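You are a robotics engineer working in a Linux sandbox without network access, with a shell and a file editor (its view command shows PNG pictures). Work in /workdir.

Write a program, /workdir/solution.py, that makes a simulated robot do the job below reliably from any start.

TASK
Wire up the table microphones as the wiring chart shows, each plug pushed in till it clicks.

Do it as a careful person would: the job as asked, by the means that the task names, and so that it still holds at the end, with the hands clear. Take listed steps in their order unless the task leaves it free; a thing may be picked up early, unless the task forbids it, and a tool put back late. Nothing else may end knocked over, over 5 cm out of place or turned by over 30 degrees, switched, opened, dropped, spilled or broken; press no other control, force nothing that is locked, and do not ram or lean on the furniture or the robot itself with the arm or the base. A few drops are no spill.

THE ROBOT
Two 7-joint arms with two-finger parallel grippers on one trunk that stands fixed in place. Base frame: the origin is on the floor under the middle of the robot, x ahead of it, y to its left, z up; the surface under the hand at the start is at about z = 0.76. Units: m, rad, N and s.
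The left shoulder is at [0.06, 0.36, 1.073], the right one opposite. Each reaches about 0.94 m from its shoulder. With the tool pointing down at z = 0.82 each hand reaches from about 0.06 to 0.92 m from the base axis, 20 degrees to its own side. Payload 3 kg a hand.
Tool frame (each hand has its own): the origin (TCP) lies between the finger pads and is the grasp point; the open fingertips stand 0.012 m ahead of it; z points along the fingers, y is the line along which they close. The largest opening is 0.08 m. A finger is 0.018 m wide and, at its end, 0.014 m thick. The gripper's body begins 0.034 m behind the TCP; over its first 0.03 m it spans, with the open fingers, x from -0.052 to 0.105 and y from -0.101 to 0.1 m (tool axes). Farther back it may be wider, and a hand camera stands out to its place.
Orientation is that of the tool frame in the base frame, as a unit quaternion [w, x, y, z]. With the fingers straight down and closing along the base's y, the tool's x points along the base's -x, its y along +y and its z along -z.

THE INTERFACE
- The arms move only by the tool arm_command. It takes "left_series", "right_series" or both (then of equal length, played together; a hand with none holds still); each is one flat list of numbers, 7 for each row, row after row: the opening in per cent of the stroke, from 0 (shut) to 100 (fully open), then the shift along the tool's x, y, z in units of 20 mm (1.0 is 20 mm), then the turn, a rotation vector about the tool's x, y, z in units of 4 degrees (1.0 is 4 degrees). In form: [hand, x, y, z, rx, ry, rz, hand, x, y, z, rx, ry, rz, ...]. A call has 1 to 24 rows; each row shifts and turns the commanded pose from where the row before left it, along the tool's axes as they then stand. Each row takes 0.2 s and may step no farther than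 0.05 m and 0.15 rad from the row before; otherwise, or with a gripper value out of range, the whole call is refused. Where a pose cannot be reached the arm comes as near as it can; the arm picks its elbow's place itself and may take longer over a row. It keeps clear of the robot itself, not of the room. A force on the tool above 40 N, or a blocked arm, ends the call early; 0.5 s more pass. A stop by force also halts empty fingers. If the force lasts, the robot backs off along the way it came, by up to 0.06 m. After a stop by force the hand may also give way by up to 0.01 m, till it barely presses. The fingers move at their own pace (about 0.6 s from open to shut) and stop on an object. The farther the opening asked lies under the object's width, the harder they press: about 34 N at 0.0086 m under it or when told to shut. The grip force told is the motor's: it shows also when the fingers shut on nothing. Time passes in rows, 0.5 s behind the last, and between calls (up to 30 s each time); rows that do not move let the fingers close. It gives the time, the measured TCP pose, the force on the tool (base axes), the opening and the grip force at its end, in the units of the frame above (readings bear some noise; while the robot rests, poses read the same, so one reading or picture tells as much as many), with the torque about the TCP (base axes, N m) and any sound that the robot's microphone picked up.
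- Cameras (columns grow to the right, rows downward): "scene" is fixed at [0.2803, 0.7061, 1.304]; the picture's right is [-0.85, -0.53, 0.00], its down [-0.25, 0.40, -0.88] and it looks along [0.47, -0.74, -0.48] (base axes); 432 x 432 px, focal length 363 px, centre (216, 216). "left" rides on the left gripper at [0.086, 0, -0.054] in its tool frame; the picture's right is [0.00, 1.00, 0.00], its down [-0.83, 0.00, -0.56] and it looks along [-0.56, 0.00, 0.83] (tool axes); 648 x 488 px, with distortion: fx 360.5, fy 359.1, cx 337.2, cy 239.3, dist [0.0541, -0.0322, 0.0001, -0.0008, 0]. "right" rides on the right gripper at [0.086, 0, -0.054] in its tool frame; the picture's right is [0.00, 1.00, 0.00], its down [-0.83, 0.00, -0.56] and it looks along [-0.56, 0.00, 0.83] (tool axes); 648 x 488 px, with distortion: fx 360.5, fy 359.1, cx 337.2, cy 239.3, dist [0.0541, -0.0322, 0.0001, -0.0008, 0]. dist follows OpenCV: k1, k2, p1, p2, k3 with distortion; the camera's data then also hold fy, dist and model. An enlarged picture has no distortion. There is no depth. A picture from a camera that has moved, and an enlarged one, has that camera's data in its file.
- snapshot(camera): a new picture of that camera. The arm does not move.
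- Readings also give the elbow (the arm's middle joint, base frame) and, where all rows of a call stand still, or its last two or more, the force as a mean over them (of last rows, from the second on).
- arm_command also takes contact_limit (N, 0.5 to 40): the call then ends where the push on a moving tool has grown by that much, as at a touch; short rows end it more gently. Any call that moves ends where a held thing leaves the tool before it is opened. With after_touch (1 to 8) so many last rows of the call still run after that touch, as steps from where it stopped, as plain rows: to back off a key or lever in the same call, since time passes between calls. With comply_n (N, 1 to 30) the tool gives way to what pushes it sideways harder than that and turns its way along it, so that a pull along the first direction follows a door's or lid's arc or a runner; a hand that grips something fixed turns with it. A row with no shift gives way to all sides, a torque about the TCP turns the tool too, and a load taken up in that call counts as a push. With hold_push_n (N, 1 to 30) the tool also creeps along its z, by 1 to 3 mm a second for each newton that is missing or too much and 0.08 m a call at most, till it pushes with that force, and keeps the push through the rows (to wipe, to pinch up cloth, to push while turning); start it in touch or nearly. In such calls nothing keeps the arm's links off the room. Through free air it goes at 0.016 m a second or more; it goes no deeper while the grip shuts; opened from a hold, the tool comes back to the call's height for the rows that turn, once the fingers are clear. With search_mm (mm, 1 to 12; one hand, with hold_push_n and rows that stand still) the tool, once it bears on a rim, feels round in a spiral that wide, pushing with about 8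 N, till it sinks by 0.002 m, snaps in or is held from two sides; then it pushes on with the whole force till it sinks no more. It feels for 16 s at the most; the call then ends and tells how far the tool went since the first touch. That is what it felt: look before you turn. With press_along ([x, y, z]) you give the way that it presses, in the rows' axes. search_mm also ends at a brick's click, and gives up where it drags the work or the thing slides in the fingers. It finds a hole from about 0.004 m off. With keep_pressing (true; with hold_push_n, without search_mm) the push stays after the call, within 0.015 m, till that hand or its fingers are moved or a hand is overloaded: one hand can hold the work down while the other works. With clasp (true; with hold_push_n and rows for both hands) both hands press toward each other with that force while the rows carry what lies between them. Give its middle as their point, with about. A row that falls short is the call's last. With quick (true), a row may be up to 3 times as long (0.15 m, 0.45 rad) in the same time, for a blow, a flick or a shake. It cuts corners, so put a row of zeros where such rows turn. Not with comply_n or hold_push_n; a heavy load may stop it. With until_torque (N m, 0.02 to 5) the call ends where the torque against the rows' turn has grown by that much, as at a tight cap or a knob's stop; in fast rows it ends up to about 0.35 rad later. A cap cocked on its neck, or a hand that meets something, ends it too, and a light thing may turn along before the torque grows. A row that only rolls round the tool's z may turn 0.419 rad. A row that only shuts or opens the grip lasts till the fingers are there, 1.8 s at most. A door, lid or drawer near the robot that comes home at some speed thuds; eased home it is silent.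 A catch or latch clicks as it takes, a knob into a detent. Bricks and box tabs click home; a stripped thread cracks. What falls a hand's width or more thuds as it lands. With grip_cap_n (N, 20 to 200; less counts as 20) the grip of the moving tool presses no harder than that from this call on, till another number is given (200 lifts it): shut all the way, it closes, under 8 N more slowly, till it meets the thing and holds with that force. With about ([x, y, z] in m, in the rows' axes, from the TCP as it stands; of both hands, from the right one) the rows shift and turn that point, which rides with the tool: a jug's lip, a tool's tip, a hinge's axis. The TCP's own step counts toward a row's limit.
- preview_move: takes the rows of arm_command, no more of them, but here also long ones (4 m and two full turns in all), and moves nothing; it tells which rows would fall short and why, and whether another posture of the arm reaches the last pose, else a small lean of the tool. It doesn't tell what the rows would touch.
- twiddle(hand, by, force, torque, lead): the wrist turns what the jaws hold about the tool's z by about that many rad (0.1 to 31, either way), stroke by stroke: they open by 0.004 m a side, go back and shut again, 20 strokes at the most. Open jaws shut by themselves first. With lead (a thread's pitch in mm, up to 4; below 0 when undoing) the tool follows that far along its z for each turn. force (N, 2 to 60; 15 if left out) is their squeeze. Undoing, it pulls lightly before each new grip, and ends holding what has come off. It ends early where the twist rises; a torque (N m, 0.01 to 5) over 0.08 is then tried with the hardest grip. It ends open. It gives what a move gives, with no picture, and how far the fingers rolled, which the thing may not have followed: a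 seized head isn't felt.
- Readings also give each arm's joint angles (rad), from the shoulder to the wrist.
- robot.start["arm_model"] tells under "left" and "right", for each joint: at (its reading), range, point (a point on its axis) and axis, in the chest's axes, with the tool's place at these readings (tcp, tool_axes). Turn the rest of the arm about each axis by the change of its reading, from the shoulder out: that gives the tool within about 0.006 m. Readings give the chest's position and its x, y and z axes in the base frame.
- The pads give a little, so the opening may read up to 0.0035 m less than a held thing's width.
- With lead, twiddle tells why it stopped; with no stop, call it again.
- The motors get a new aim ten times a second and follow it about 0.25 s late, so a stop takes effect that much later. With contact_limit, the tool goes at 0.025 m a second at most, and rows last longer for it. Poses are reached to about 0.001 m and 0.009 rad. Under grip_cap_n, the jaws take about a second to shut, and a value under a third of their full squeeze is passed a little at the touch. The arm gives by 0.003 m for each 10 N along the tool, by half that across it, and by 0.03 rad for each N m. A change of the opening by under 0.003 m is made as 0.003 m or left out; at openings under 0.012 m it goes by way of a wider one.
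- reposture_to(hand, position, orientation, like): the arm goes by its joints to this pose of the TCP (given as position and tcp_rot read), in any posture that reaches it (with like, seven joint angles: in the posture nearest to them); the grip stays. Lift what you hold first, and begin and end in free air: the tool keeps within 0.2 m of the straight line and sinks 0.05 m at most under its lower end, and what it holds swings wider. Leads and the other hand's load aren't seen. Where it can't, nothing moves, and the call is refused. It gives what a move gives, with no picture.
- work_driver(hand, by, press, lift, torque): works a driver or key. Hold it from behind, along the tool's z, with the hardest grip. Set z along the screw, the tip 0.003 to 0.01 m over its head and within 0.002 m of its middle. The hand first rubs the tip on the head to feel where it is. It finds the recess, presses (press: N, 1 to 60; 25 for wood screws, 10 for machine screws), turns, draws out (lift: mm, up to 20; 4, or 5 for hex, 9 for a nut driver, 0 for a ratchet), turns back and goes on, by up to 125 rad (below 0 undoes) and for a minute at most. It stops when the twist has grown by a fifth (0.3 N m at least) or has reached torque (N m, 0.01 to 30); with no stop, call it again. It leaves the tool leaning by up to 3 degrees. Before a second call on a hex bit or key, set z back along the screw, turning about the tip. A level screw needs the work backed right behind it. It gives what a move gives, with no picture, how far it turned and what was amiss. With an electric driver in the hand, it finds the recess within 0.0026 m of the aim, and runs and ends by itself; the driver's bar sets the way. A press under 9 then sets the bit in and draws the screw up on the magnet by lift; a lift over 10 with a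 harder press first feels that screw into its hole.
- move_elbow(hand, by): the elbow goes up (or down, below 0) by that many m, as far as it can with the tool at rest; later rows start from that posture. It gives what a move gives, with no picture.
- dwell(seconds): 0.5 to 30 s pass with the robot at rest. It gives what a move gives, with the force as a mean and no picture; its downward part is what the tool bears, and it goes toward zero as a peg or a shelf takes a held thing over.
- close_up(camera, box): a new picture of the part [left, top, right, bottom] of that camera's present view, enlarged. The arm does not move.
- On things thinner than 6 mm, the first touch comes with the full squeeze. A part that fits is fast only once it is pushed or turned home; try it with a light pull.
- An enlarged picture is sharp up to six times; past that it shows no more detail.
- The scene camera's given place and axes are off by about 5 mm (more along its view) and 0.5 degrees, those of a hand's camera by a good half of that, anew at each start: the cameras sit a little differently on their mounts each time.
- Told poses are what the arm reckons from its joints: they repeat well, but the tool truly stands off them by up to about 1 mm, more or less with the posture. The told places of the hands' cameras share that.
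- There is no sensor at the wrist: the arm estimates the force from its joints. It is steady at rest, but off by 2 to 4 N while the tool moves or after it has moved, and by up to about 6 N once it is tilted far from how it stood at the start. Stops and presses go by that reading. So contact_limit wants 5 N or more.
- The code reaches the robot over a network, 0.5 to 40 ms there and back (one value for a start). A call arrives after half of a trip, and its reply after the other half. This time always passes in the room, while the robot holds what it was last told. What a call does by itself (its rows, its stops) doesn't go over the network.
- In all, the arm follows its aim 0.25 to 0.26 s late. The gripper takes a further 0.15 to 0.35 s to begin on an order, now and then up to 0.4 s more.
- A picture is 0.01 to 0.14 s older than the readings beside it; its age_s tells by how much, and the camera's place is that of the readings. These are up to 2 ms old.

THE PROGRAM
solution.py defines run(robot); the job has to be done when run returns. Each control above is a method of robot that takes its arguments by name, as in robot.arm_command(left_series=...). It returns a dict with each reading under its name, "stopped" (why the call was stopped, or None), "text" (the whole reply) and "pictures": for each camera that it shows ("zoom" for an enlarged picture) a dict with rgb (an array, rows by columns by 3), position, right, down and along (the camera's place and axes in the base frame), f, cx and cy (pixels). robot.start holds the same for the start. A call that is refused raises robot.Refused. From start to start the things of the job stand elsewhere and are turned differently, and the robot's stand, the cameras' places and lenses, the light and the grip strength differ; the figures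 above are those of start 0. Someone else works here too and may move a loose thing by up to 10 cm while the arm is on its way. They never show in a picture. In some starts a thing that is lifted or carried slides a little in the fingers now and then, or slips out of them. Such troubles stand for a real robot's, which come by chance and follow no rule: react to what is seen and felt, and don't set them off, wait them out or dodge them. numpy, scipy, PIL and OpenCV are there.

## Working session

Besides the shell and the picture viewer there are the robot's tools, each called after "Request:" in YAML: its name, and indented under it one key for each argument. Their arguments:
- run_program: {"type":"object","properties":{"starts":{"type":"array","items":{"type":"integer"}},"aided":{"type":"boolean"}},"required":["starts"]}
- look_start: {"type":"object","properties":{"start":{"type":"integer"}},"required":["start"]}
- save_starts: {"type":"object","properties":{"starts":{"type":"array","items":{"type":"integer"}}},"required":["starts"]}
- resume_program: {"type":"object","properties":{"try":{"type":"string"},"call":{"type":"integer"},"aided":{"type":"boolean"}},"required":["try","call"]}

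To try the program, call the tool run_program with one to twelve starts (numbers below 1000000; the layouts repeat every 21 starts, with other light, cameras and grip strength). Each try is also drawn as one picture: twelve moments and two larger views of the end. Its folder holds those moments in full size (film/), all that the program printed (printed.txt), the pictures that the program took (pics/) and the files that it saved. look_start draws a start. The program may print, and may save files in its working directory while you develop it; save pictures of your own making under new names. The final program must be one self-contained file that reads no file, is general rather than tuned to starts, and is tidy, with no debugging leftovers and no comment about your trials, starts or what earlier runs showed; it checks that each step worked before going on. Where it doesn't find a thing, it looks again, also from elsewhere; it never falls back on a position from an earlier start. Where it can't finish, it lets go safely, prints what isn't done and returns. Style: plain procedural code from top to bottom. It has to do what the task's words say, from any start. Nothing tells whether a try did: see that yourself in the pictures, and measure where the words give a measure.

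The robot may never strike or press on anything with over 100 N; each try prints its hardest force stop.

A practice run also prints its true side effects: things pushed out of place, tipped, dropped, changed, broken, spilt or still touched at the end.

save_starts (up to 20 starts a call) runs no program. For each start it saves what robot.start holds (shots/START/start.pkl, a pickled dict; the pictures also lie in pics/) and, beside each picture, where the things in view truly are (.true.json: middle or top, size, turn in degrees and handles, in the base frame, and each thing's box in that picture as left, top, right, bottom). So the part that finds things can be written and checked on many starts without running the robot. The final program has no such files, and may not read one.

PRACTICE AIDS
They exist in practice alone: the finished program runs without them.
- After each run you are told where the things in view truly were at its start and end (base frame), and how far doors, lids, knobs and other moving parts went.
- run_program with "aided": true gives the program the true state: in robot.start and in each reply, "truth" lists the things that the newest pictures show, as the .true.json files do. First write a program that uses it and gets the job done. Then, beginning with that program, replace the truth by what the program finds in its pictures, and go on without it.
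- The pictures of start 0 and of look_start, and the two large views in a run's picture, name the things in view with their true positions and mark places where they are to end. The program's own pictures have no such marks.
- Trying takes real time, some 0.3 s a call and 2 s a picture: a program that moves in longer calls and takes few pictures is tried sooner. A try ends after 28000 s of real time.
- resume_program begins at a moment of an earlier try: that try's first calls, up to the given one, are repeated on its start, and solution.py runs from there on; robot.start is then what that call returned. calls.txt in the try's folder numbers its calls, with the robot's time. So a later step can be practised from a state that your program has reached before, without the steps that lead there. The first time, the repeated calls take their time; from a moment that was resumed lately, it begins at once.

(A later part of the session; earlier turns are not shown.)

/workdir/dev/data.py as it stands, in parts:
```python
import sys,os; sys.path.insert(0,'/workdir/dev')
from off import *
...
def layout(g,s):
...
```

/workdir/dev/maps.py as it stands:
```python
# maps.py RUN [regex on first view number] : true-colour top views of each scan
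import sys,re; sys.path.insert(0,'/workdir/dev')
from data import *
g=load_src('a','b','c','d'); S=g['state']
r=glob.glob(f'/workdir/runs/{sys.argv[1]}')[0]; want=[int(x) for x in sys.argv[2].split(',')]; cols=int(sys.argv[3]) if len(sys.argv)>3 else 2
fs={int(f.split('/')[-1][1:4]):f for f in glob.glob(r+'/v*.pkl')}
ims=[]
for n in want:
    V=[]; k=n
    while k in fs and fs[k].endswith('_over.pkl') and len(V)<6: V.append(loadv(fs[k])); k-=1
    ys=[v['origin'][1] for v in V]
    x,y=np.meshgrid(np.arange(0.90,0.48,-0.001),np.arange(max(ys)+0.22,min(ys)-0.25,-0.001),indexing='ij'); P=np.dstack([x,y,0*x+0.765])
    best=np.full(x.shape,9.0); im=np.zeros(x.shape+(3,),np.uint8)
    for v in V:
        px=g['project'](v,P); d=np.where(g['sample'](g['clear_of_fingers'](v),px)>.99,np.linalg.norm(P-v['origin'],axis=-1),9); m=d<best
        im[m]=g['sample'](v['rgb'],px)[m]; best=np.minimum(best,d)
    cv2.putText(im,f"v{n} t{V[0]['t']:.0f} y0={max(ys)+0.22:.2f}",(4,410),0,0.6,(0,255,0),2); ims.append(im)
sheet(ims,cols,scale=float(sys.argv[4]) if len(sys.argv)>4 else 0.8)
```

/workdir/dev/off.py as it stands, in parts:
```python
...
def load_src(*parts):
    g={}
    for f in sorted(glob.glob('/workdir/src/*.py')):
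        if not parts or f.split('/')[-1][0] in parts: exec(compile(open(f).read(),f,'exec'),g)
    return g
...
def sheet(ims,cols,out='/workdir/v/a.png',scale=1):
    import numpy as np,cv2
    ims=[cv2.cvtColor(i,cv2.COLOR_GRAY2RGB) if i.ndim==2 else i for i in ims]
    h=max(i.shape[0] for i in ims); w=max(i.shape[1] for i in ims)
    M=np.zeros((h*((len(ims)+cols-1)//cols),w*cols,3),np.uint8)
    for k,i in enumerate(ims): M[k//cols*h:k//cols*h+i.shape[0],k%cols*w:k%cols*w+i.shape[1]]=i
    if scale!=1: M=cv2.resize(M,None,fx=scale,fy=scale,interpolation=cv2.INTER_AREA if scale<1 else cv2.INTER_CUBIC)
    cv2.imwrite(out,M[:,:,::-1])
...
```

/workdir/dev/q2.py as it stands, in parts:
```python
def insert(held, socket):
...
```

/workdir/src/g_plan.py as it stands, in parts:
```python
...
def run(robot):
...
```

View /workdir/v/a.png

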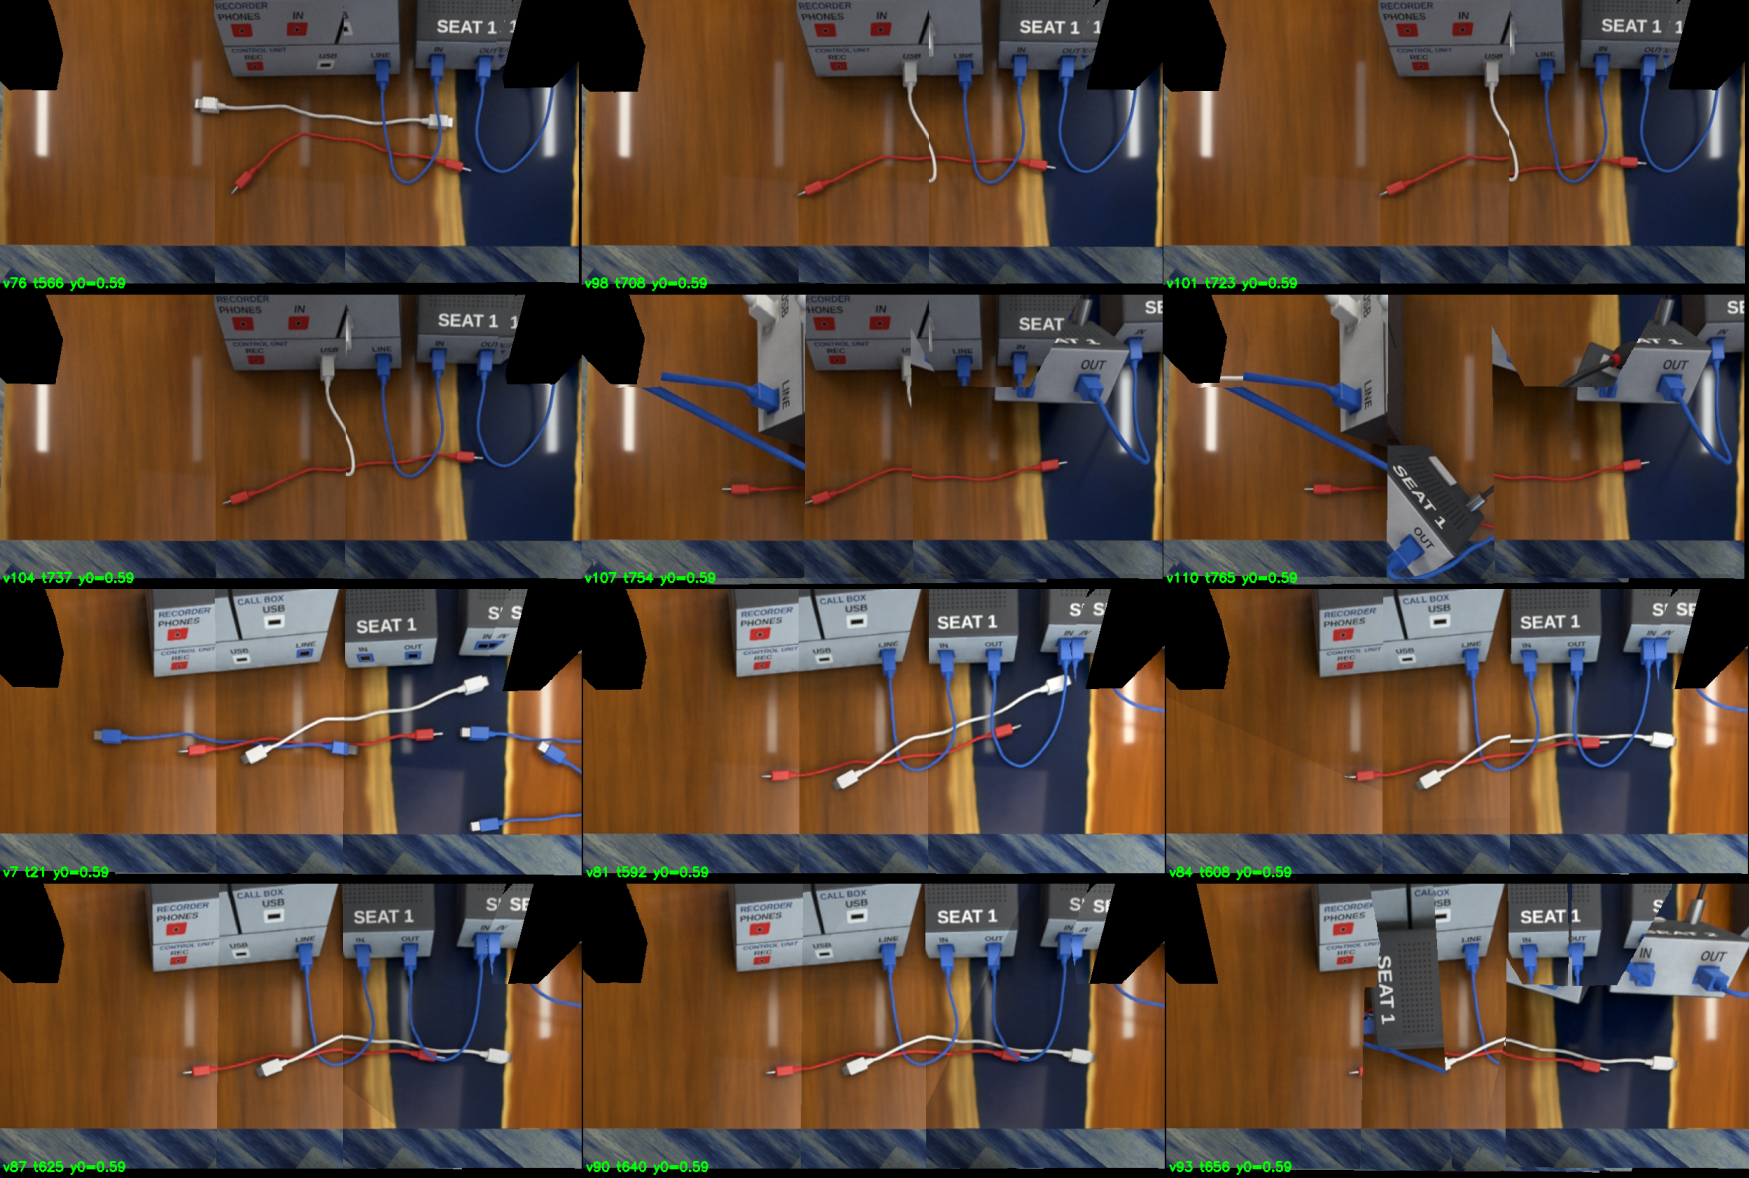

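```bash
cd /workdir; python3 dev/t_step.py 045_start66 98 5 v | cut -c1-260; python3 dev/t_step.py 045_start78 81 4 v | cut -c1-260; python3 dev/maps.py '045_start73' 7,18,32,37,45,54,70,78,82 3 0.6
```

```text
control REC [[['left', [30, 0, 0.011, 0.004, 0.6]], 0.504], [['left', [30, 0, 0.015, 0.002, 1.2]], 0.004]]
recorder IN [[['left', [20, 0, 0.005, 0.005, 0.0]], 0.07], [['left', [10, 0, 0.004, 0.005, 0.4]], 0.0], [['left', [30, 0, 0.011, 0.004, 0.6]], 0.0], [['left', [30, 0, 0.015, 0.002, 1.2]], 0.0]]
plug [[0.632, 0.26], 111.5]
    (20, 0, 0.005) room 0.049 crowd 0.14 []
    (10, 0, 0.004) room 0.053 crowd 0.141 []
    (30, 0, 0.011) room 0.043 crowd 0.619 []
    (30, 0, 0.015) room 0.042 crowd 0.618 []
    (10, 10, 0.004) room 0.042 crowd 0.141 []
    (10, -10, 0.004) room 0.066 crowd 0.141 []
plug [[0.665, -0.062], -100.0]
    (20, 0, 0.005) room 0.014 crowd 0.971 ['left']
    (10, 0, 0.004) room 0.02 crowd 0.969 ['left']
    (30, 0, 0.011) room 0.007 crowd 1.776 ['left']
    (30, 0, 0.015) room 0.005 crowd 1.778 ['left']
    (10, 10, 0.004) room 0.036 crowd 0.969 ['left']
    (10, -10, 0.004) room 0.005 crowd 0.969 ['left']
[inf, [[0.632, 0.26], 111.5], 'control REC', None, None]
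[23.401, [[0.665, -0.062], -100.0], 'control REC', 'left', [30, 0, 0.011, 0.004, 0.6]]
 step rake cost 11.992 ['left', [0.672, 0.213, 0.776], [0.627, 0.192, 0.776]] of [[12.0, 'r'], [16.0, 'r'], [23.4, 'p'], [23.7, 'm'], [inf, 'p']]
control USB [[['left', [30, 0, 0.011, 0.004, 0.6]], 0.504], [['left', [30, 0, 0.015, 0.002, 1.2]], 0.004]]
call box USB [[['left', [20, 0, 0.005, 0.005, 0.0]], 0.07], [['left', [10, 0, 0.004, 0.005, 0.4]], 0.0], [['left', [30, 0, 0.011, 0.004, 0.6]], 0.0], [['left', [30, 0, 0.015, 0.002, 1.2]], 0.0]]
plug [[0.628, 0.21], 120.0]
    (20, 0, 0.005) room 0.048 crowd 1.195 []
    (10, 0, 0.004) room 0.053 crowd 1.195 []
    (30, 0, 0.011) room 0.042 crowd 2.956 []
    (30, 0, 0.015) room 0.04 crowd 2.93 []
    (10, 10, 0.004) room 0.042 crowd 1.195 []
    (10, -10, 0.004) room 0.066 crowd 1.195 ['right']
plug [[0.764, -0.087], -71.5]
    (20, 0, 0.005) room 0.001 crowd 1.218 ['right']
    (10, 0, 0.004) room 0.001 crowd 1.226 ['right']
    (30, 0, 0.011) room -0.007 crowd 3.192 ['left', 'right']
    (30, 0, 0.015) room -0.011 crowd 1.678 ['left', 'right']
    (10, 10, 0.004) room 0.001 crowd 1.226 ['right']
    (10, -10, 0.004) room -0.006 crowd 1.226 []
[inf, [[0.628, 0.21], 120.0], 'control USB', None, None]
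[inf, [[0.764, -0.087], -71.5], 'control USB', None, None]
 step rake cost 22.515 ['left', [0.76, -0.03, 0.776], [0.697, -0.061, 0.776]] of [[22.5, 'r'], [inf, 'm'], [inf, 'p'], [inf, 'p'], [inf, 'r']]
```

View /workdir/v/a.png

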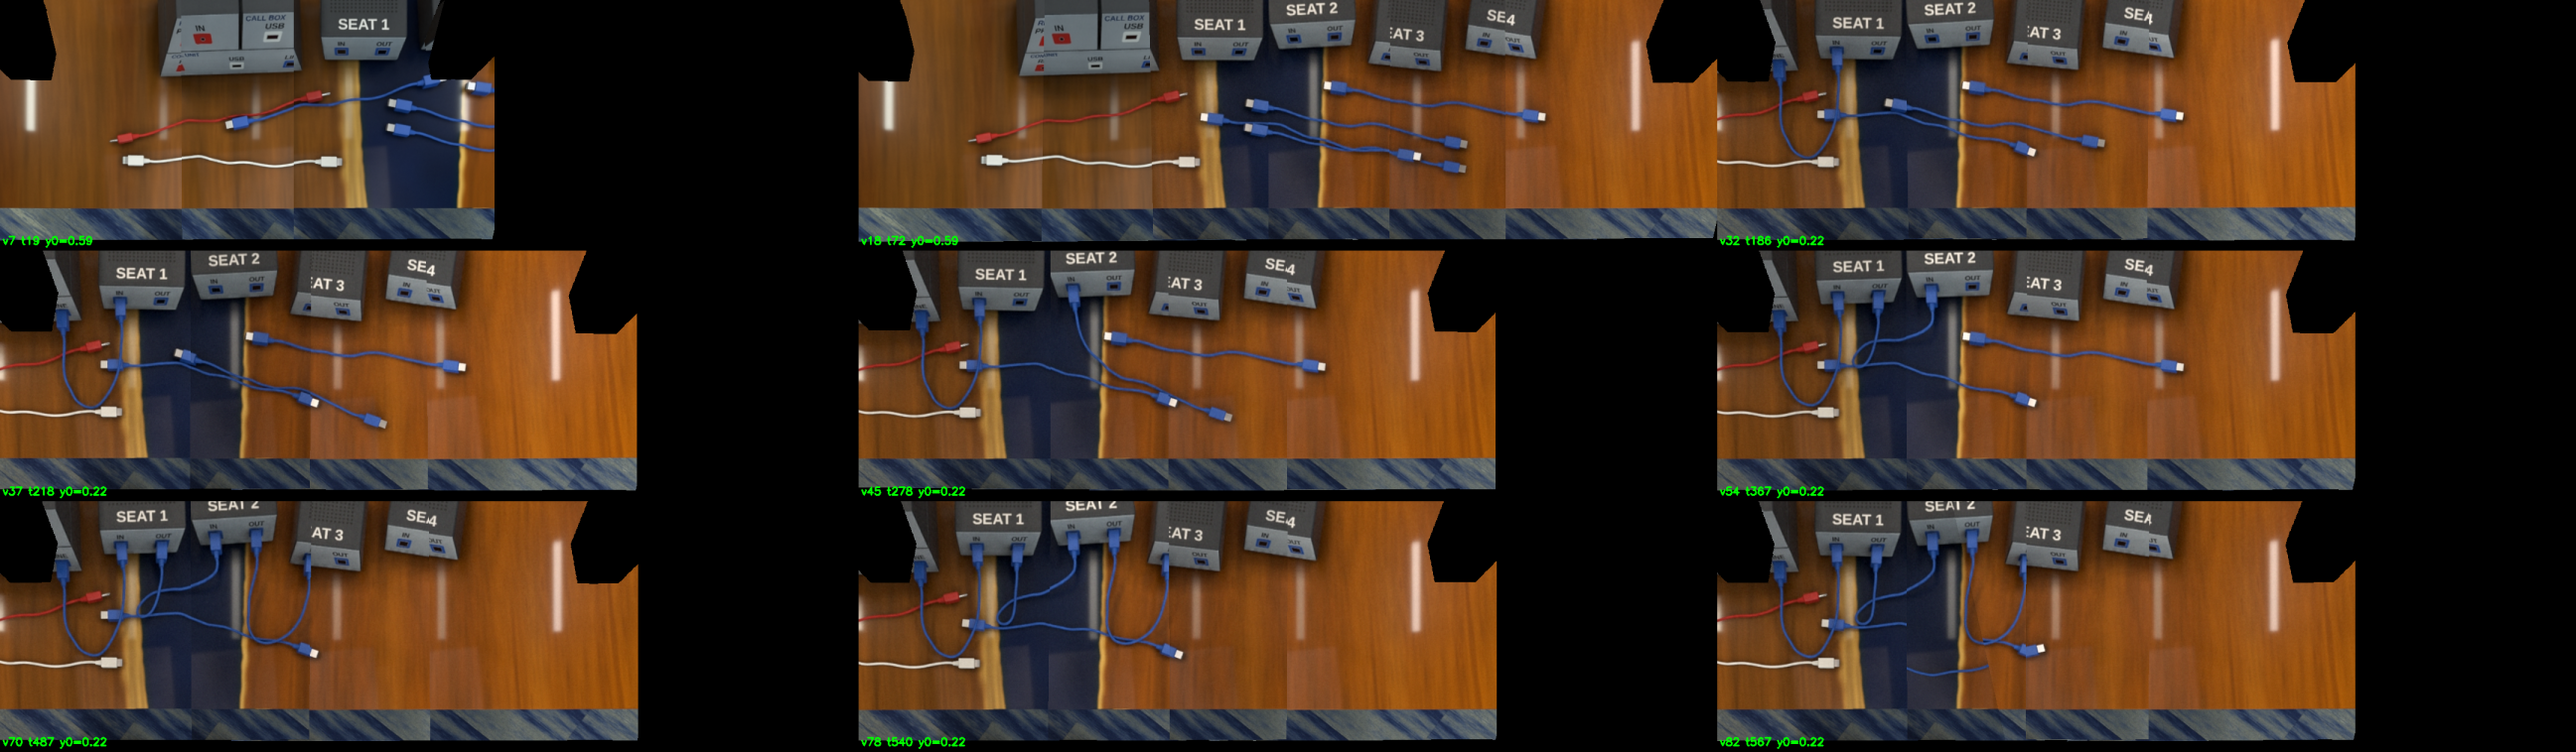

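```bash
cd /workdir; cat > dev/t_ends.py <<'E'
import sys; sys.path.insert(0,'/workdir/dev')
from data import *
g=load_src('a','b','c','d'); ims=[]
for s in range(20):
    over,units,true=layout(g,s); row=[]
    for y0,y1,v in ((0.86,0.40,max(over,key=lambda v:v['origin'][1])),(-0.50,-0.96,min(over,key=lambda v:v['origin'][1]))):
        x,y=np.meshgrid(np.arange(0.86,0.50,-0.002),np.arange(y0,y1,-0.002),indexing='ij'); P=np.dstack([x,y,0*x+0.76])
        px=g['project'](v,P); im=(g['sample'](v['rgb'],px)*(g['sample'](g['clear_of_fingers'](v),px)>.5)[...,None]).astype(np.uint8).copy()
        for yy in (0.7,0.6,-0.7,-0.8):
            c=int((y0-yy)/0.002)
            if 0<=c<im.shape[1]: im[::6,c]=(0,255,0)
        row.append(im)
    im=np.hstack(row); st=units['stack']
    cv2.putText(im,f"{s} REC {g['socket_place'](st,'control REC')[1]:.2f} S4in {g['socket_place'](units['seat 4'],'seat 4 IN')[1]:.2f}",(4,16),0,0.55,(0,255,0),2); ims.append(im)
sheet(ims,4)
E
python3 dev/t_ends.py
```

```text
(no output)
```

View /workdir/v/a.png

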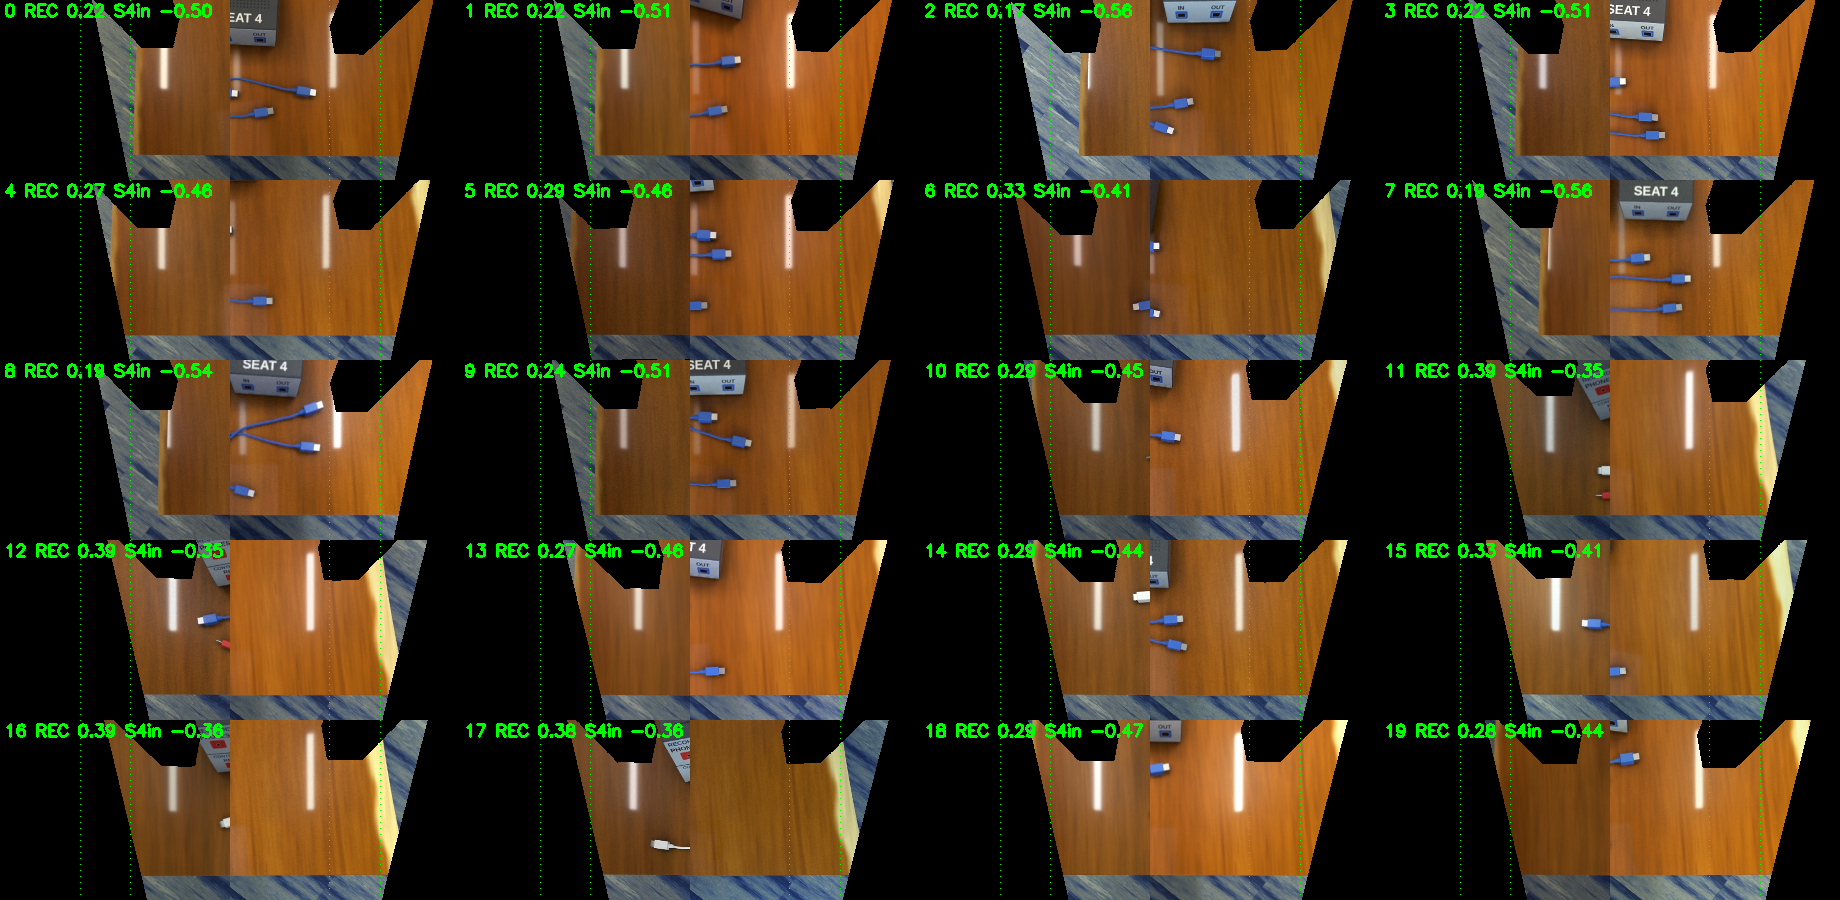

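```bash
cd /workdir; cat > dev/t_ends2.py <<'E'
import sys; sys.path.insert(0,'/workdir/dev')
from data import *
g=load_src('a','b','c','d')
for s in range(20):
    over,units,true=layout(g,s); out=[]
    mid=np.mean([u['place'][1] for u in units.values()])
    for ys,v in ((np.arange(0.45,0.8,0.002),max(over,key=lambda v:v['origin'][1])),(np.arange(-0.7,-1.0,-0.002),min(over,key=lambda v:v['origin'][1]))):
        for x in (0.62,0.72):
            P=np.stack([0*ys+x,ys,0*ys+0.76],-1); px=g['project'](v,P); c=g['sample'](v['rgb'],px); ok=g['sample'](g['clear_of_fingers'](v),px)>.99
            floor=(c[:,2]>1.1*c[:,0])&ok; run=np.convolve(floor,np.ones(4),'valid')>=4
            out.append(round(ys[run.argmax()]-mid,3) if run.any() else None)
    ys=np.arange(0.62,0.48,-0.001); v=over[len(over)//2]; P=np.stack([ys,0*ys+v['origin'][1]-0.1,0*ys+.76],-1); c=g['sample'](v['rgb'],g['project'](v,P)); run=np.convolve(c[:,2]>1.1*c[:,0],np.ones(9),'valid')>=9
    print(s,round(mid,3),out,'near',round(ys[run.argmax()],3))
E
python3 dev/t_ends2.py | sed 's/np.float64//g'
```

```text
0 -0.217 [None, None, None, None] near 0.547
1 -0.218 [(0.814), (0.83), None, None] near 0.545
2 -0.265 [(0.809), (0.807), None, None] near 0.549
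3 -0.214 [(0.806), (0.814), None, None] near 0.547
4 -0.167 [None, None, None, None] near 0.548
5 -0.163 [None, None, None, None] near 0.548
6 -0.112 [None, None, None, None] near 0.551
7 -0.26 [(0.806), (0.802), None, None] near 0.549
8 -0.255 [(0.801), (0.799), None, None] near 0.55
9 -0.213 [(0.809), (0.825), None, None] near 0.55
10 -0.159 [None, None, None, None] near 0.549
11 -0.053 [None, None, None, (-0.771)] near 0.549
12 -0.058 [None, None, None, (-0.766)] near 0.548
13 -0.168 [None, None, None, None] near 0.594
14 -0.159 [None, None, None, None] near 0.549
15 -0.113 [None, None, None, None] near 0.549
16 -0.06 [None, None, None, (-0.764)] near 0.548
17 -0.061 [None, None, None, (-0.761)] near 0.549
18 -0.165 [None, None, None, None] near 0.538
19 -0.161 [None, None, None, None] near 0.537
```

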